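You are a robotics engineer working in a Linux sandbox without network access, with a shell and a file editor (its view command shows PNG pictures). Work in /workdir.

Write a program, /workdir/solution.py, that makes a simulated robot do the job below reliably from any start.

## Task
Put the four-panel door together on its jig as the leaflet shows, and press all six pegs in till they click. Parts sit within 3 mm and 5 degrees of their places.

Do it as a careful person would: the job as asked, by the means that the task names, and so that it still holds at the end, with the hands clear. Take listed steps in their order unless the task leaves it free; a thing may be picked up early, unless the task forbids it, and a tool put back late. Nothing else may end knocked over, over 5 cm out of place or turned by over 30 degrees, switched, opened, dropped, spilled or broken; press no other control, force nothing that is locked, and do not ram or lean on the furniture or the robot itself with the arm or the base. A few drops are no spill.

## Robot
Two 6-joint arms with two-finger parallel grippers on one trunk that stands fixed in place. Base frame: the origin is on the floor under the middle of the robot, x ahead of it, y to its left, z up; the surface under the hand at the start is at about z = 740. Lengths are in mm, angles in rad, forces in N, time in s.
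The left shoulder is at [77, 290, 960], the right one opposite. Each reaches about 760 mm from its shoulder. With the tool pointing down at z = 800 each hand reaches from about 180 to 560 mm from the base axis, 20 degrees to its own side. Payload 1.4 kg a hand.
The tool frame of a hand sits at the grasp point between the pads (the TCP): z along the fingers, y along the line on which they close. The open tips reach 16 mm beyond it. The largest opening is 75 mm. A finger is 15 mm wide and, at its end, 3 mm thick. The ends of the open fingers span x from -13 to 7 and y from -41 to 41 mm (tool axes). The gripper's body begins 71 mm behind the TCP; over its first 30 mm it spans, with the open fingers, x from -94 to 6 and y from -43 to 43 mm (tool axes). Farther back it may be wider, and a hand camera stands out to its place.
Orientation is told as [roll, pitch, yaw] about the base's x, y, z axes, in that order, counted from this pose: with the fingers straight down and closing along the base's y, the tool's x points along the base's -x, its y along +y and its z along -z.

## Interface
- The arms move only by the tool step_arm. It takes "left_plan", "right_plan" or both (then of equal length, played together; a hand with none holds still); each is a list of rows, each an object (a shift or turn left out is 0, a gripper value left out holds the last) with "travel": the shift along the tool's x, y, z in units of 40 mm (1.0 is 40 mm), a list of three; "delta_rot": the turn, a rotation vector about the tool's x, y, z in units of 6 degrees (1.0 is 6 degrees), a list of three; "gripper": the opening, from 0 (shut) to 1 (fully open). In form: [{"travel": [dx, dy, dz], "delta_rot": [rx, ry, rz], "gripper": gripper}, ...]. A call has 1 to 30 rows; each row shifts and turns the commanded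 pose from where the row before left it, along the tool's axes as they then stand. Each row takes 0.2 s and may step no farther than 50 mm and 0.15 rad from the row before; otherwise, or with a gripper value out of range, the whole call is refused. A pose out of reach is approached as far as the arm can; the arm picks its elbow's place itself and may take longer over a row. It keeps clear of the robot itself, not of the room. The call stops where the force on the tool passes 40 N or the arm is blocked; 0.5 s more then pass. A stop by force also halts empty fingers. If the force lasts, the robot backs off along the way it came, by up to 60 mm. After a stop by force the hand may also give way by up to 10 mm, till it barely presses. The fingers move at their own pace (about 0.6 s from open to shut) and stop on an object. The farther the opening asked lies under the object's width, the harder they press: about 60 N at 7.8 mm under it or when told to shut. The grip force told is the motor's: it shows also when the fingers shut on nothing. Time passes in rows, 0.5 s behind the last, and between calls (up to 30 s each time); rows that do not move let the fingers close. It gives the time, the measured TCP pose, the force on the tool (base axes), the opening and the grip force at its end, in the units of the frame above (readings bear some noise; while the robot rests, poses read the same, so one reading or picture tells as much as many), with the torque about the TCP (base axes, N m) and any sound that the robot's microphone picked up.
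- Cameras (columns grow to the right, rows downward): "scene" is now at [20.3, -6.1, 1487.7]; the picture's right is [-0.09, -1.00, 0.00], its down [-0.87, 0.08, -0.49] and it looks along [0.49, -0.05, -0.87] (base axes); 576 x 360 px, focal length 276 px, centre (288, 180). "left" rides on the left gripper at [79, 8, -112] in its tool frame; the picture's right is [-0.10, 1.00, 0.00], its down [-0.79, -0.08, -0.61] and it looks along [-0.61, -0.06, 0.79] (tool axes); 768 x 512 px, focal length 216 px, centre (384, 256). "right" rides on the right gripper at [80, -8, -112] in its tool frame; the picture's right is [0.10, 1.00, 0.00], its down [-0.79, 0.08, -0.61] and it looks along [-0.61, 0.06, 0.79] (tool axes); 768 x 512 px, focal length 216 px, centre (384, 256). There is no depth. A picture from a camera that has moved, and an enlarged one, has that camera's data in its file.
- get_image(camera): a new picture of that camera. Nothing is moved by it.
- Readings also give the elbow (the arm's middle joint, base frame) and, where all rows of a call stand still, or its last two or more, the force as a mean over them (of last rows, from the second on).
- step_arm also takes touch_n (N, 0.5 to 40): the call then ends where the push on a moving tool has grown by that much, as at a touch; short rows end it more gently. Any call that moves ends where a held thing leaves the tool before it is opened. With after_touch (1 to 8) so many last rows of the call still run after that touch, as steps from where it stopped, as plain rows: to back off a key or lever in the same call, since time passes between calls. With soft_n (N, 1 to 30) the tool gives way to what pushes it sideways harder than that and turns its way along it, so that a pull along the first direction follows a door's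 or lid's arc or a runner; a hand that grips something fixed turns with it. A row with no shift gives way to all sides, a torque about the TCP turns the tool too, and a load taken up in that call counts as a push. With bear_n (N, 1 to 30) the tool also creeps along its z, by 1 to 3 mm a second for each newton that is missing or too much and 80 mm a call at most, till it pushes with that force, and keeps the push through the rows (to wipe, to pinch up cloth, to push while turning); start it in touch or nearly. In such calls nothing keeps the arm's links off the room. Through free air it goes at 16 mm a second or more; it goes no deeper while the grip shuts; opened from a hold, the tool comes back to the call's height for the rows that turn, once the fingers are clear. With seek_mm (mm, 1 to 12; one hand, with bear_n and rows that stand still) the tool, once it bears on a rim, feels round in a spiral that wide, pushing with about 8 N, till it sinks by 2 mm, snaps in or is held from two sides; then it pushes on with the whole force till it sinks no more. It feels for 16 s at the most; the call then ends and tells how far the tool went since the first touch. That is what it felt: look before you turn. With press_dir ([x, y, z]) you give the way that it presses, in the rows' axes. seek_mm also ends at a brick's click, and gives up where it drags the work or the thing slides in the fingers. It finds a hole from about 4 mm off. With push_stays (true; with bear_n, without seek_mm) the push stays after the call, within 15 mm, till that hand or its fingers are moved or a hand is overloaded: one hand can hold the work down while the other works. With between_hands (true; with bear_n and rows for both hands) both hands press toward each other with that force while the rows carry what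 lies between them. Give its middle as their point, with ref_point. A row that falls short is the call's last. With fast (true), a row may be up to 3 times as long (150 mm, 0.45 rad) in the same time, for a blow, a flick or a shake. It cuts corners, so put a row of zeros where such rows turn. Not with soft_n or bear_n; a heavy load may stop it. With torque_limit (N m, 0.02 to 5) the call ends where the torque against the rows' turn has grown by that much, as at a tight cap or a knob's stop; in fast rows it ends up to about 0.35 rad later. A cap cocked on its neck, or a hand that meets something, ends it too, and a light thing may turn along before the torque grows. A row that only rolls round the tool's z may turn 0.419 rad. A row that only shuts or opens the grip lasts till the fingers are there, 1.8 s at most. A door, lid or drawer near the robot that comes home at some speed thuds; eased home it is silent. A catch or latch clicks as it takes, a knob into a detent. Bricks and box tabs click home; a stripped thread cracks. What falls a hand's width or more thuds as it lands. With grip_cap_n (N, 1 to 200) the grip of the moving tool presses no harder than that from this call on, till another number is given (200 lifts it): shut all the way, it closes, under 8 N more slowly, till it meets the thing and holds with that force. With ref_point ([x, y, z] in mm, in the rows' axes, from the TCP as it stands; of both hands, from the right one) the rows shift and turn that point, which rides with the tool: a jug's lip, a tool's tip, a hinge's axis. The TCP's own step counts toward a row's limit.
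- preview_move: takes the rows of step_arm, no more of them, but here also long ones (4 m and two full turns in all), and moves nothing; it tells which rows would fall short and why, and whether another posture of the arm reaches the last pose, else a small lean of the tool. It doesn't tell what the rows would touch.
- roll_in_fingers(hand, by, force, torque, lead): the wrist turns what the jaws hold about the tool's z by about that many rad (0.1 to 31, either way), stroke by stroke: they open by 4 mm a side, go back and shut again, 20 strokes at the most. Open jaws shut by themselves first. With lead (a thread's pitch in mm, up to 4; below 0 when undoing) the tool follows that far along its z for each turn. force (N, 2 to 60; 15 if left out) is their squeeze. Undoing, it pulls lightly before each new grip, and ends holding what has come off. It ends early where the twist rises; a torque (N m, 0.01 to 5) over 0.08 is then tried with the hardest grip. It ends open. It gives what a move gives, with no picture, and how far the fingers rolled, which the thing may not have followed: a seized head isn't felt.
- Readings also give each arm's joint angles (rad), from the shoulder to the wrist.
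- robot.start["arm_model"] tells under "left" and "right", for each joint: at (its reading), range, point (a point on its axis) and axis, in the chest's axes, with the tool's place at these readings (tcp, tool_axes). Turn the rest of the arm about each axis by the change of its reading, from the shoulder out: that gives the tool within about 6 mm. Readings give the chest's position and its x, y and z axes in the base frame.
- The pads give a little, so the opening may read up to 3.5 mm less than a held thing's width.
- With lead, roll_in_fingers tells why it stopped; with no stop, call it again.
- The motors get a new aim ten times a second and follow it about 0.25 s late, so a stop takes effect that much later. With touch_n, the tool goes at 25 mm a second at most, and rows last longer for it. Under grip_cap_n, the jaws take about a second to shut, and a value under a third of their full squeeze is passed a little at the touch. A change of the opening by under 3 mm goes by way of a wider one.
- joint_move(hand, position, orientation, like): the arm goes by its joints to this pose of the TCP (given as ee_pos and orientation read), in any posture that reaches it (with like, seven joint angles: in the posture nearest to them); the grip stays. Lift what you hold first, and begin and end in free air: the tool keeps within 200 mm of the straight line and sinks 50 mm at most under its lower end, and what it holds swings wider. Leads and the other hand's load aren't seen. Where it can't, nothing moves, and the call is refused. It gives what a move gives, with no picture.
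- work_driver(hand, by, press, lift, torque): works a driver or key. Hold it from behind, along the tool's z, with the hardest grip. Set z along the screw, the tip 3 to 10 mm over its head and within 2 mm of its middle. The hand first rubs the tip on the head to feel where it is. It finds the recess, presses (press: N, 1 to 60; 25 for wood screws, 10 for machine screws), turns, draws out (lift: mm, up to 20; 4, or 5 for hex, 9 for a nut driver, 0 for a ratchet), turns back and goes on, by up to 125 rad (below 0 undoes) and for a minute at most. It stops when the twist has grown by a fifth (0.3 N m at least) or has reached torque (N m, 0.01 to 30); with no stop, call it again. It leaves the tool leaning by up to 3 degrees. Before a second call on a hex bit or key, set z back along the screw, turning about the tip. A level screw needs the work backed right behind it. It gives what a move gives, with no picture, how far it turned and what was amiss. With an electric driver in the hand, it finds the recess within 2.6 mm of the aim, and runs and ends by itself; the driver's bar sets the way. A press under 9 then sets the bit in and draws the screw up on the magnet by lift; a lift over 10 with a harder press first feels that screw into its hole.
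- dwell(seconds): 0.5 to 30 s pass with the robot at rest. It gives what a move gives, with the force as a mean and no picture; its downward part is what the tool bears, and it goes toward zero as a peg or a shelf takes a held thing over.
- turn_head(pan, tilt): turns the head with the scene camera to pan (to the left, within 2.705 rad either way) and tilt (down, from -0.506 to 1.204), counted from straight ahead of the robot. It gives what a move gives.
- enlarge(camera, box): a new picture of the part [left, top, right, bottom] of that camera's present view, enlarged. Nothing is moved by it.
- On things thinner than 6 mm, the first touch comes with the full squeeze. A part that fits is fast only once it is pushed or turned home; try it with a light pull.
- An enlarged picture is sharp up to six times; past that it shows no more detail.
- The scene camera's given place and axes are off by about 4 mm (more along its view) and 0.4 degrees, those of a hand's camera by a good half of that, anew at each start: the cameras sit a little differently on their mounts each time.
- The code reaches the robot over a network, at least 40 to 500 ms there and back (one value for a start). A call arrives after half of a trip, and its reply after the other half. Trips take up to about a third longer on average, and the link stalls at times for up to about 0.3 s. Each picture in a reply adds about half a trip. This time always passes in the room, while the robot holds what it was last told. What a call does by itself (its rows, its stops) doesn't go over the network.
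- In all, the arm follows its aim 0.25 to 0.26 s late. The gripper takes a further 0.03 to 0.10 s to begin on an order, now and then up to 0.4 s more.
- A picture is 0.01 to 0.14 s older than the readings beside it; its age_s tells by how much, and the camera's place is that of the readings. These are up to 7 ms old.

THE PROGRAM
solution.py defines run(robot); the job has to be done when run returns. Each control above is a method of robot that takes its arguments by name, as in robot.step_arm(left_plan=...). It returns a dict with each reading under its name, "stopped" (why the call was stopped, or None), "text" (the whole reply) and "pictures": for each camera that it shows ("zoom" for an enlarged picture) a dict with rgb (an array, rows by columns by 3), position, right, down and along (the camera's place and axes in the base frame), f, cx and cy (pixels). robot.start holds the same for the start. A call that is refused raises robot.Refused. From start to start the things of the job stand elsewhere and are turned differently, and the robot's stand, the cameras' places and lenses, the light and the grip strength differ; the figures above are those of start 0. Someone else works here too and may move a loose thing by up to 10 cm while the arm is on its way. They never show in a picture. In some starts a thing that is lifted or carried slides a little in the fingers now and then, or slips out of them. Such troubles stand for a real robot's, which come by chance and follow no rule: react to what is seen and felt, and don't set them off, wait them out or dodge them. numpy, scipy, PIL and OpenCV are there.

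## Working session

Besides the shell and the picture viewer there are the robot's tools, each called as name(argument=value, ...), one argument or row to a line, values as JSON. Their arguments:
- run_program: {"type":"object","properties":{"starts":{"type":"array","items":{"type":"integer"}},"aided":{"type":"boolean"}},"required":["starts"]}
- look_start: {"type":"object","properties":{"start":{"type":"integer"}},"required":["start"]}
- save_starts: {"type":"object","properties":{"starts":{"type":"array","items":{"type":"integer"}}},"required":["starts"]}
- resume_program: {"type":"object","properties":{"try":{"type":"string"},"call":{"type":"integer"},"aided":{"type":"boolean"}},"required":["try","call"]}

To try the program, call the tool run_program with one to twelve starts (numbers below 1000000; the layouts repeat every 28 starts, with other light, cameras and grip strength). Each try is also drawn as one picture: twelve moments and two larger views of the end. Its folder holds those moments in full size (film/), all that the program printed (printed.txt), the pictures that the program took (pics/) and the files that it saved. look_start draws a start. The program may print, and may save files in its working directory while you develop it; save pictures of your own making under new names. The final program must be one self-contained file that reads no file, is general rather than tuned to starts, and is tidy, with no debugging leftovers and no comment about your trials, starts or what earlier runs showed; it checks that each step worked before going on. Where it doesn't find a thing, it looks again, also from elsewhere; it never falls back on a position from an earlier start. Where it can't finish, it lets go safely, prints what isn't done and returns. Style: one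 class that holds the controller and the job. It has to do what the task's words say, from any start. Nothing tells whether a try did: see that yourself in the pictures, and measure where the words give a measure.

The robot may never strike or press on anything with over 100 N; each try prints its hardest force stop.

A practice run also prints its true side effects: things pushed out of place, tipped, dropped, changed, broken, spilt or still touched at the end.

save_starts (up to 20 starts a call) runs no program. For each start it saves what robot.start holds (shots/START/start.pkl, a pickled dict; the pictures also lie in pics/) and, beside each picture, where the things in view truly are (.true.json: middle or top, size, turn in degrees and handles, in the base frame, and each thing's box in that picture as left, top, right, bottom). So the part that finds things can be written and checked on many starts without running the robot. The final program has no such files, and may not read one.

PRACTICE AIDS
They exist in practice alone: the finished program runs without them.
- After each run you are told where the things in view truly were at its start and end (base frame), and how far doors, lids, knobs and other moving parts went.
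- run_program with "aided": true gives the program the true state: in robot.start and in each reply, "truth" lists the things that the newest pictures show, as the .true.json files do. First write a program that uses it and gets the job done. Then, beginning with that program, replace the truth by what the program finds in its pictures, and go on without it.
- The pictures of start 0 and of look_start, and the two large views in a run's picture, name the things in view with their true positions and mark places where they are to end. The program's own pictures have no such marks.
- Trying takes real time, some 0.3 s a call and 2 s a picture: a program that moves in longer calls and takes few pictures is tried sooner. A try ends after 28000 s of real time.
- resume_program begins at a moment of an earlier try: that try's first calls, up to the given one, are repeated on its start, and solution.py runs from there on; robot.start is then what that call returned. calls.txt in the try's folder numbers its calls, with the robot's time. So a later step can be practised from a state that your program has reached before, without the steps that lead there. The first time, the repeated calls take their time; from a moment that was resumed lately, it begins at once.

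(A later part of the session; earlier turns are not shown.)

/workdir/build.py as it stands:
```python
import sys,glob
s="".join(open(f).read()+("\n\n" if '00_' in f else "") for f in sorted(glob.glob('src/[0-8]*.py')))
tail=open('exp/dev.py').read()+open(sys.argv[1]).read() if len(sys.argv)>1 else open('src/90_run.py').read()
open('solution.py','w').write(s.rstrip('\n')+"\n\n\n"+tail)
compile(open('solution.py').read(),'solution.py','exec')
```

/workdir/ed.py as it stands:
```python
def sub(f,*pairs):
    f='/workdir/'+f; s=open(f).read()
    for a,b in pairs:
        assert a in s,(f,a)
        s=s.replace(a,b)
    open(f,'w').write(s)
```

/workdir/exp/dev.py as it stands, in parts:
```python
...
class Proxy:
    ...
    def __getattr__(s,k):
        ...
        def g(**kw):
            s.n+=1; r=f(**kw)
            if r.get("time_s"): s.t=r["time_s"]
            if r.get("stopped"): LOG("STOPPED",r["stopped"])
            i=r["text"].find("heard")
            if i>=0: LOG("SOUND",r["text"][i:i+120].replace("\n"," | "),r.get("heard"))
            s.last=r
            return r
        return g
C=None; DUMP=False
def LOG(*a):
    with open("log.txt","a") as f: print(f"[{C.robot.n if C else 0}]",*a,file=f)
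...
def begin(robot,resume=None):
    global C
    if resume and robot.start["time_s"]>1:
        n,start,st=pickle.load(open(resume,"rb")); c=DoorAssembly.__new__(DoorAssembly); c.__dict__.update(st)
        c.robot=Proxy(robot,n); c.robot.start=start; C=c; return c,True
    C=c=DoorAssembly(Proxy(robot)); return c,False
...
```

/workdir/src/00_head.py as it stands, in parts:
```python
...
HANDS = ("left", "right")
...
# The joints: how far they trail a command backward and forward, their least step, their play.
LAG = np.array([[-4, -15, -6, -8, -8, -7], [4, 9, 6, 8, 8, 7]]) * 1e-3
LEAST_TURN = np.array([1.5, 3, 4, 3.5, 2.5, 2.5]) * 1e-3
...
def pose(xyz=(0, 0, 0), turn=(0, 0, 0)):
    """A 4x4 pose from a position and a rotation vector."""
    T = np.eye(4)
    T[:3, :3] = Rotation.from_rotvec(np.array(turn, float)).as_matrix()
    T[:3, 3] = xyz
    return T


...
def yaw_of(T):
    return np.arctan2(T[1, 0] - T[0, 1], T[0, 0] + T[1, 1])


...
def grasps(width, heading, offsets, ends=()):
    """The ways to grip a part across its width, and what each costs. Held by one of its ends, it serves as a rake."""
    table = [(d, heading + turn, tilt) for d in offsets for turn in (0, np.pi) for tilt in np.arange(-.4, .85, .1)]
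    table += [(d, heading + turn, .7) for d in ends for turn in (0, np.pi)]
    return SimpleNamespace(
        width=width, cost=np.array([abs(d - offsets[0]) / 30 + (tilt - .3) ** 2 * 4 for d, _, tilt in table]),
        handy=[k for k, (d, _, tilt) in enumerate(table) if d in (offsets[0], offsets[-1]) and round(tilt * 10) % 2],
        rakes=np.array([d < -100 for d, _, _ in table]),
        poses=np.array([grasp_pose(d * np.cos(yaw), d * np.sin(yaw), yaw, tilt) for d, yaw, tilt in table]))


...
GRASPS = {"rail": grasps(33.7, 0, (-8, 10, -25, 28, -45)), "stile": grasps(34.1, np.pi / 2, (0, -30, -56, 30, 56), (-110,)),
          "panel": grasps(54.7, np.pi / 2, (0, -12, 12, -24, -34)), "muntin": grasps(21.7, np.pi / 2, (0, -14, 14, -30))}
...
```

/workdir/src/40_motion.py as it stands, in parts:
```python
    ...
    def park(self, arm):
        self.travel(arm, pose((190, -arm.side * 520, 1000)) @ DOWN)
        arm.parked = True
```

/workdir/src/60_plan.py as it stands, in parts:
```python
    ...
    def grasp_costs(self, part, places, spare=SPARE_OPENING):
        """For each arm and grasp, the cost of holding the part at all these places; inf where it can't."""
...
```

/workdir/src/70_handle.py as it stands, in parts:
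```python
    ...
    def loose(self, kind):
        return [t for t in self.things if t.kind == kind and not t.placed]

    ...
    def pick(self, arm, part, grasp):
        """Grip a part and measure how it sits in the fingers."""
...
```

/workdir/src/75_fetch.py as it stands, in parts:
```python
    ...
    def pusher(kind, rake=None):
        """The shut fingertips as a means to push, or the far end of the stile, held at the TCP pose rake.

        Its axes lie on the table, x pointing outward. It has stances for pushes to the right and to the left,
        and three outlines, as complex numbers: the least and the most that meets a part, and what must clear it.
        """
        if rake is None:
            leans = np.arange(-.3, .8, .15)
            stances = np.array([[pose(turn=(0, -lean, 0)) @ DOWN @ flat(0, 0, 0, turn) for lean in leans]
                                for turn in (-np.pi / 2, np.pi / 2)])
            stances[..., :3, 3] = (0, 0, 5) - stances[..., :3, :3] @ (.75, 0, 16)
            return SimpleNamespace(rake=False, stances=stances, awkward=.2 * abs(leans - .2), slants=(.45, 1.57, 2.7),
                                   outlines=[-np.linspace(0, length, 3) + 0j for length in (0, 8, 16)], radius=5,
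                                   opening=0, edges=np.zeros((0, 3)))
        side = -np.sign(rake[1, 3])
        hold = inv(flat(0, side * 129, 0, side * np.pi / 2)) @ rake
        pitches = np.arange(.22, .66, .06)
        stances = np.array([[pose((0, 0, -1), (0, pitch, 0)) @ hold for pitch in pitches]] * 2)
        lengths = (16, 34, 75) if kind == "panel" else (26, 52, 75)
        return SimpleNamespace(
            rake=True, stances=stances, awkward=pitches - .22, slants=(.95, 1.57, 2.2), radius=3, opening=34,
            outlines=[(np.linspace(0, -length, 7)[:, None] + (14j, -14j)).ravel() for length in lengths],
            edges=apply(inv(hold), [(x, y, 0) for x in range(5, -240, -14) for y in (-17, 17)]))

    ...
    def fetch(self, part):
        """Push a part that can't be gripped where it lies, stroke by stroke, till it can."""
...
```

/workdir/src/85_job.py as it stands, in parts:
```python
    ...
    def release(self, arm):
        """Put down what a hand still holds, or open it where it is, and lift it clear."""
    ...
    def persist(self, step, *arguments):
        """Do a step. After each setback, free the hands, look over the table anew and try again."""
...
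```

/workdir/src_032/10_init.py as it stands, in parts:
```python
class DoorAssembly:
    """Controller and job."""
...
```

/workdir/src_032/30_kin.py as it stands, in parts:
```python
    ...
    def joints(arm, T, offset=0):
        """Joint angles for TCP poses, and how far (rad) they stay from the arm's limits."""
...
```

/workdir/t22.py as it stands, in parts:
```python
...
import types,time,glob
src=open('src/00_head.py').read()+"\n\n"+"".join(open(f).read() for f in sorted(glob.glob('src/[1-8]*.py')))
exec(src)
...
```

```bash
cd /workdir && cat > t29.py <<'EOF'
import numpy as np,glob
np.set_printoptions(precision=1,suppress=True,linewidth=200)
R=[]
for f in glob.glob('runs/03[12]_start*/joints.txt'):
    a=np.loadtxt(f)
    for s in(-1,1):
        b=a[a[:,1]==s]
        for p,r in zip(b,b[1:]):
            if r[2] or p[2]: continue
            R.append(np.r_[r[3:9]-r[9:15],r[9:15]-p[9:15],r[9:15],r[15:18]])
R=np.array(R); print(len(R))
q=R[:,12:18]; s=np.sin(np.cumsum(q[:,1:4],1)-(0,.2402,0))
load=s@(.88,.5,.13)
for j in (1,2,3):
  print('joint',j+1)
  for lo,hi in((0,.5),(.5,.7),(.7,.85),(.85,1),(1,1.1),(1.1,1.2),(1.2,1.3),(1.3,1.6)):
    o=[]
    for sg in(-1,1):
        m=(load>lo)&(load<=hi)&(R[:,6+j]*sg>.03)&(R[:,6+j]*sg<.3)
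        o.append((int(m.sum()),np.percentile(R[m,j]*1e3,(15,50,85)) if m.sum() else None))
    print(lo,hi,*o)
EOF
python3 t29.py
```

```text
6651
joint 2
0 0.5 (12, array([-11.4,  -9.4,  -0.6])) (44, array([ 3.8,  8.5, 11. ]))
0.5 0.7 (30, array([-14.1,  -5.5,  12.6])) (88, array([ 5.7, 10.9, 15. ]))
0.7 0.85 (44, array([-15.3,   9.7,  16.3])) (55, array([11.2, 13.7, 18.1]))
0.85 1 (117, array([-18.9,   5. ,  15.4])) (199, array([ 8.8, 14.3, 20. ]))
1 1.1 (132, array([-22.2,  -9.5,  15.6])) (275, array([ 8.4, 13.7, 20.4]))
1.1 1.2 (156, array([-24. , -14.6,  16.6])) (278, array([ 9.6, 17.3, 24.1]))
1.2 1.3 (127, array([-24.6, -16.4,  -3.1])) (212, array([10.2, 17.7, 25.3]))
1.3 1.6 (742, array([-48.9, -34.4, -15.9])) (992, array([-12.4,   4.9,  21.9]))
joint 3
0 0.5 (40, array([-17.9, -11.6,  -5.3])) (19, array([ 2.9,  9. , 12.2]))
0.5 0.7 (40, array([-15.1,  -9. ,   5. ])) (53, array([-5. ,  5.8, 12. ]))
0.7 0.85 (13, array([-10.4,  -6.3,   8.3])) (40, array([ 3.4,  7.5, 12.3]))
0.85 1 (79, array([-12.1,  -4.5,   9.8])) (132, array([-0.9,  6.8, 14.8]))
1 1.1 (136, array([-16.7,  -4.3,  10.3])) (112, array([-4.2,  7.7, 16.3]))
1.1 1.2 (200, array([-20.6,  -9.7,  -1. ])) (138, array([-10.9,   4.2,  18. ]))
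1.2 1.3 (147, array([-20.6, -10.6,   7.9])) (118, array([-19.9,   2.2,  17.9]))
1.3 1.6 (736, array([-19.2,   3.2,  30. ])) (447, array([-3.3, 14.9, 38.5]))
joint 4
0 0.5 (38, array([-12.7,  -7. ,  -4.1])) (3, array([-3.7,  0. ,  6.8]))
0.5 0.7 (59, array([-19.4, -11.2,  -2.8])) (61, array([-8.3,  8.7, 15. ]))
0.7 0.85 (81, array([-19.7, -11.8,  -4.4])) (19, array([-12.8,   3. ,   9.6]))
0.85 1 (255, array([-19.4,  -9.8,  -1.2])) (97, array([-13.8,  -2.6,  19.7]))
1 1.1 (255, array([-17.7,  -8.1,   2.1])) (173, array([-14.5,   2.2,  16.2]))
1.1 1.2 (243, array([-16.2,  -8.2,   2.9])) (302, array([-14.3,   7.2,  20.2]))
1.2 1.3 (170, array([-21.9, -10.2,   2.7])) (238, array([-11.9,   5.3,  20.8]))
1.3 1.6 (1093, array([-24.7,  -9.4,   5.8])) (694, array([-19.6,   2.6,  18.9]))
```

```bash
cd /workdir && python3 t28.py 14 panel right; cat t28.py | head -30
```

```text
         140040 function calls (135168 primitive calls) in 10.272 seconds

   Ordered by: internal time
   List reduced from 210 to 7 due to restriction <7>

   ncalls  tottime  percall  cumtime  percall filename:lineno(function)
     1004    3.747    0.004    3.747    0.004 {method 'take' of 'numpy.ndarray' objects}
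      915    1.231    0.001    1.659    0.002 <string>:824(distance)
        1    0.960    0.960   10.272   10.272 <string>:1472(push_chart)
       27    0.942    0.035    1.914    0.071 <string>:1014(gaps)
     4957    0.701    0.000    0.701    0.000 {method 'reduce' of 'numpy.ufunc' objects}
        1    0.351    0.351    1.666    1.666 <string>:1421(strokes)
      174    0.307    0.002    0.691    0.004 <string>:535(joints)


10.382854 [-28.   -9.1   9.8  28.7  47.6]
from t26 import *
s=int(sys.argv[1]); kind=sys.argv[2]; name=sys.argv[3]
c=controller(s); p=max(c.loose(kind),key=lambda t:t.pose[0,3])
c.things=[t for t in c.things if t is p or t.kind not in('rail','panel','muntin')]
pu=c.pusher(kind,GRASPS['stile'].poses[-1])
import cProfile,pstats
pr=cProfile.Profile(); pr.enable(); ch=c.push_chart(c.arms[name],pu,p); pr.disable(); pstats.Stats(pr).sort_stats('tottime').print_stats(7)
print(ch.cost,np.degrees(ch.headings))
ims=[]
def over(val,lo,hi):
    sc=.9; im=drawmap(c,[p],sc)
    for z,v in zip(ch.places.ravel(),val.ravel()):
        u=np.clip((v-lo)/(hi-lo),0,1)
        if u>0: cv2.circle(im,(int((700-z.imag)*sc),int((880-z.real)*sc)),2,(0,int(200*u),int(255*(1-u))),-1)
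    return im[:380,330:1130]
for k in (0,2,4): ims.append(over(-ch.costs[2*k],-2.2,-1))
ims.append(over(-ch.steps.min(-1),-20,0)); ims.append(over(-ch.steps[:,:,0],-20,0)); ims.append(over(-ch.steps[:,:,9],-20,0))
montage(ims,2,'tmp/m.png',1,['room h0','room h2','room h4','min steps','yaw0','yaw90'])
```

```bash
cd /workdir && python3 - <<'EOF'
from ed import sub
sub('src/00_head.py',("[[-4, -15, -6, -8, -8, -7], [4, 9, 6, 8, 8, 7]]","[[-4, -18, -6, -8, -8, -7], [4, 10, 6, 8, 8, 7]]"))
EOF
cat t26.py | head -30
```

```text
from t22 import *
def drawmap(c,marks=(),sc=.42,extra=()):
    W,H=int(1400*sc),int(700*sc); im=np.full((H,W,3),235,np.uint8)
    P=lambda p:(int((700-p[1])*sc*16),int((880-p[0])*sc*16))
    yy,xx=np.meshgrid(700-np.arange(W)/sc,880-np.arange(H)/sc)
    g=c.sample(c.clutter,np.stack([(yy+820)/CELL+.5,(xx-100)/CELL+.5],-1)); im[g<0]=(190,190,190)
    for a in c.arms.values():
        for R in(600,700): cv2.circle(im,P(a.base),int(R*sc*16),(200,170,170),1,cv2.LINE_AA,4)
    for t in c.things:
        cs=SHAPES[t.kind].corners.reshape(-1,8,3)
        for b in cs:
            pts=np.array([P(p) for p in apply(t.pose,b[:4])])
            col=(0,0,255) if any(t is m for m in marks) else (0,120,0) if t.kind=='stile' else (60,60,60)
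            cv2.polylines(im,[pts],True,col,1,cv2.LINE_AA,4)
    for pts,col in extra: cv2.polylines(im,[np.array([P(p) for p in pts])],True,col,1,cv2.LINE_AA,4)
    return im
if __name__=='__main__':
  ims=[];lab=[]
  for s in range(28):
    c=controller(s); far=[]
    for p in c.things:
        if p.kind in GRASPS:
            full=np.isfinite(c.grasp_costs(p,[p.pose]).min())
            if not full:
                keep=c.things; order=['rail','panel','muntin','stile']
                c.things=[t for t in keep if t.kind not in GRASPS or t is p or order.index(t.kind)>order.index(p.kind)]
                ok=np.isfinite(c.grasp_costs(p,[p.pose]).min()); c.things=keep
                if not ok: far.append(p)
    st=c.stile()
    print(s,'jig',c.jig.pose[:2,3],[(p.kind,*p.pose[:2,3].round().tolist(),round(np.degrees(yaw_of(p.pose)))%180) for p in far],'stile',st.pose[:2,3],round(np.degrees(yaw_of(st.pose)))%180)
```

View /workdir/tmp/m.png

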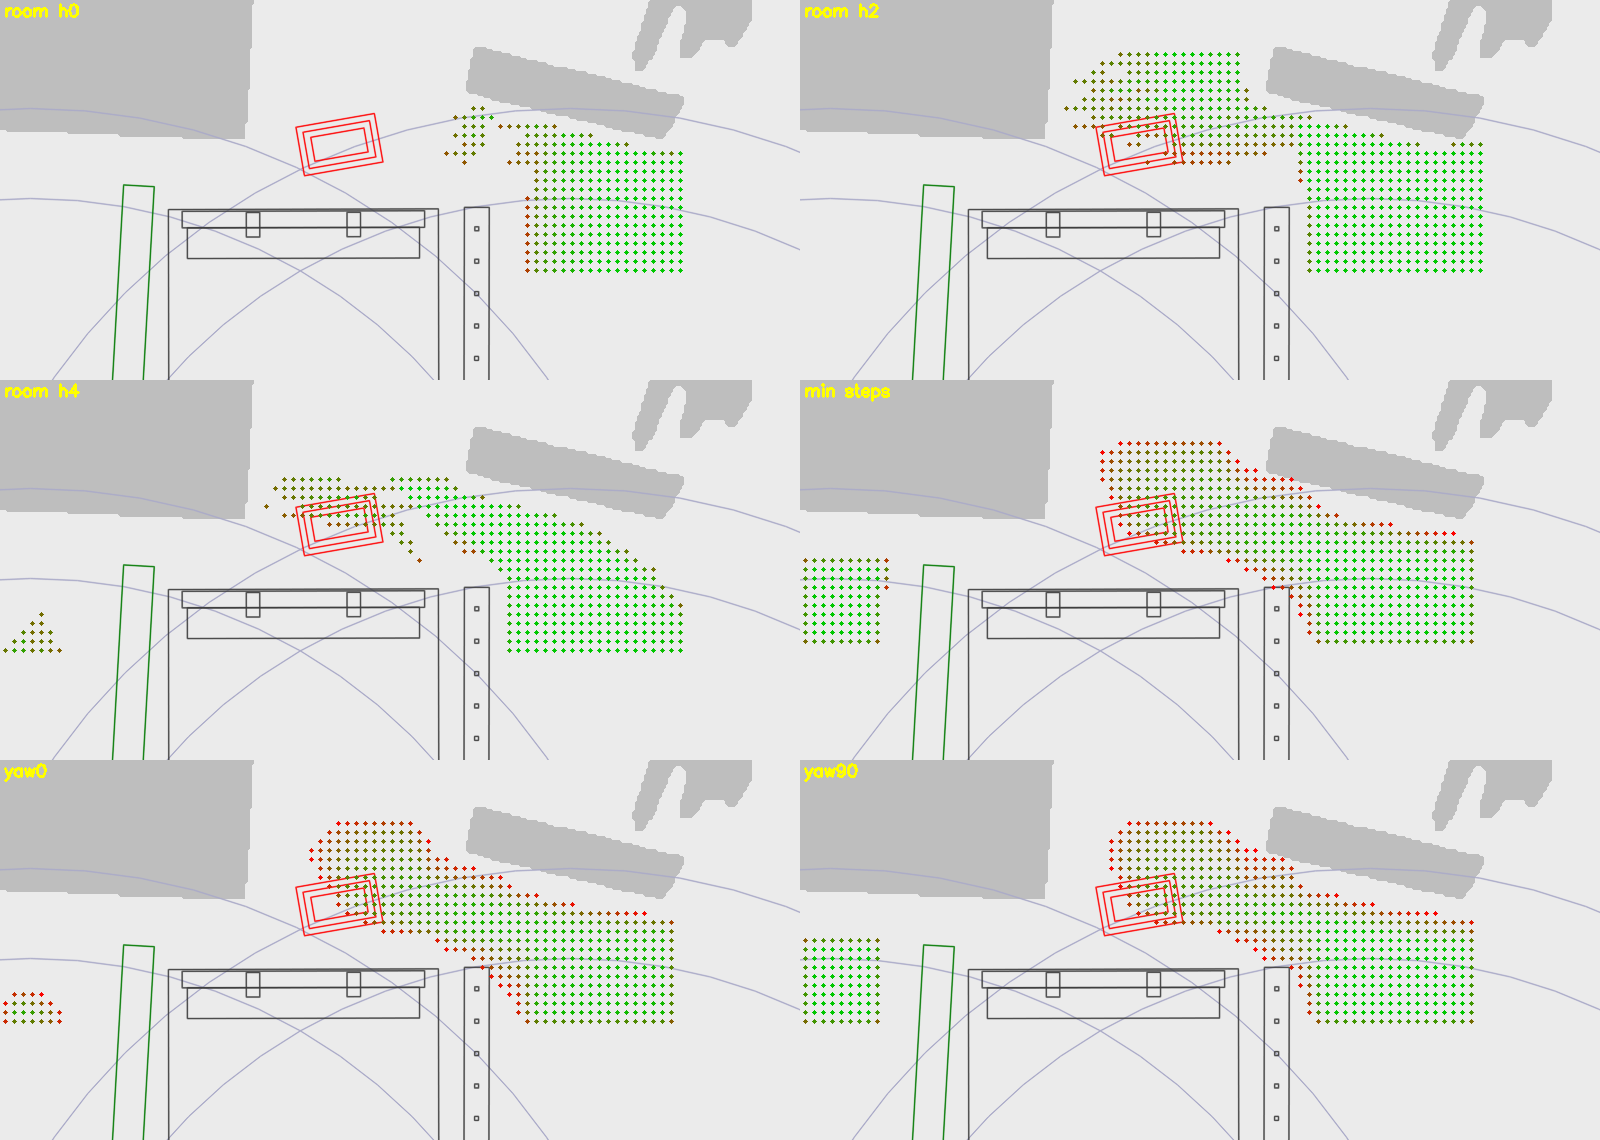

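```bash
cd /workdir && python3 - <<'EOF'
from ed import sub
sub('src/00_head.py',("table += [(d, heading + turn, .7) for d in ends","table += [(d, heading + turn, .8) for d in ends"))
sub('src/75_fetch.py',("pitches = np.arange(.22, .66, .06)","pitches = np.arange(.22, .72, .06)"))
EOF
(timeout 500 python3 t22.py 14 14 14 > tmp/t22a.txt 2>&1 &) ; timeout 500 python3 t22.py 5 17 7 > tmp/t22b.txt 2>&1; sleep 5; cat tmp/t22a.txt tmp/t22b.txt; python3 t28.py 14 panel right | tail -1
```

```text
14 panel 33s [('left', True, 33.0), ('right', True, 9.4)] 3 (720.0, -43.0, 10) (693.0, -272.0, -80)
14 panel 33s [('left', True, 33.0), ('right', True, 9.4)] 3 (720.0, -43.0, 10) (682.0, -259.0, -59)
14 panel 26s [('left', True, 33.0), ('right', True, 9.4)] 3 (720.0, -43.0, 10) (687.0, -247.0, -62)
5 panel 33s [('left', True, 9.4), ('right', True, 7.6)] 3 (740.0, -102.0, 176) (660.0, -235.0, 129)
17 muntin 32s [('left', True, 7.1), ('right', True, 6.2)] 2 (725.0, -72.0, 12) (679.0, -162.0, 73)
7 muntin 45s [('left', False, 30.0), ('right', False, 30.0), ('left', True, 6.9), ('right', True, 7.1)] 2 (685.0, 0.0, 170) (689.0, -86.0, 93)
7 panel 8s [('right', False, 1.2)] 1 (592.0, -424.0, 155) (609.0, -437.0, 129)
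9.358188 [-28.   -9.1   9.8  28.7  47.6]
```

```bash
cd /workdir && python3 - <<'EOF'
from ed import sub
sub('exp/dev.py',("            s.n+=1; r=f(**kw)","            if s.n>LIMIT: raise OverBudget()\n            s.n+=1; r=f(**kw)"),
("C=None; DUMP=False","C=None; DUMP=False; LIMIT=1100\nclass OverBudget(Exception): pass"),
("T0=time.time()","""T0=time.time()
_map=DoorAssembly.map_table
def map_table(self):
    v=_map(self); cv2.imwrite(f"m{self.robot.n:04d}.jpg",np.clip(v.image[::-1,::-1,::-1],0,255).astype(np.uint8)); return v
DoorAssembly.map_table=map_table"""))
EOF
cat > exp/full.py <<'EOF'
def run(robot):
    c,res=begin(robot,RESUME)
    try: c.run()
    except OverBudget: print("OVER BUDGET")
RESUME=None; DUMP=False
EOF
cat > exp/e31.py <<'EOF'
def run(robot):
    c,res=begin(robot,None)
    try:
        for arm in c.arms.values(): c.persist(c.calibrate,arm)
        c.persist(c.survey)
        for arm in c.arms.values(): c.persist(c.find_bearings,arm)
        def step():
            far=[p for p in c.things if p.kind in GRASPS and not np.isfinite(c.grasp_costs(p,[p.pose]).min())]
            if not far: return False
            p=max(far,key=lambda t:t.pose[0,3]-abs(t.pose[1,3])/2); LOG("FAR",p.kind,p.pose[:2,3],np.degrees(yaw_of(p.pose)))
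            before=[t for t in c.loose(p.kind) if t is not p]
            c.fetch(p)
            p=max(c.loose(p.kind),key=lambda t:min([np.linalg.norm(t.pose[:3,3]-b.pose[:3,3]) for b in before]+[1e3]))
            cost=c.grasp_costs(p,[p.pose]); LOG("FETCHED",p.kind,p.pose[:2,3],np.degrees(yaw_of(p.pose)),cost.min())
            if np.isfinite(cost.min()):
                a,k=np.unravel_index(cost.argmin(),cost.shape); arm=c.arms[HANDS[a]]
                c.pick(arm,p,GRASPS[p.kind].poses[k]); c.release(arm); print("fetched",p.kind,c.robot.n)
            return True
        for k in range(2):
            if not c.persist(step) or c.robot.n>170: break
    except (OverBudget,Setback) as e: print("END",repr(e))
    for arm in c.arms.values(): c.robot.n=0; c.park(arm)
LIMIT=300
EOF
python3 build.py exp/e31.py
```

```text
Traceback (most recent call last):
  File "<stdin>", line 2, in <module>
  File "/workdir/ed.py", line 4, in sub
    assert a in s,(f,a)
           ^^^^^^
AssertionError: ('/workdir/exp/dev.py', 'T0=time.time()')
```

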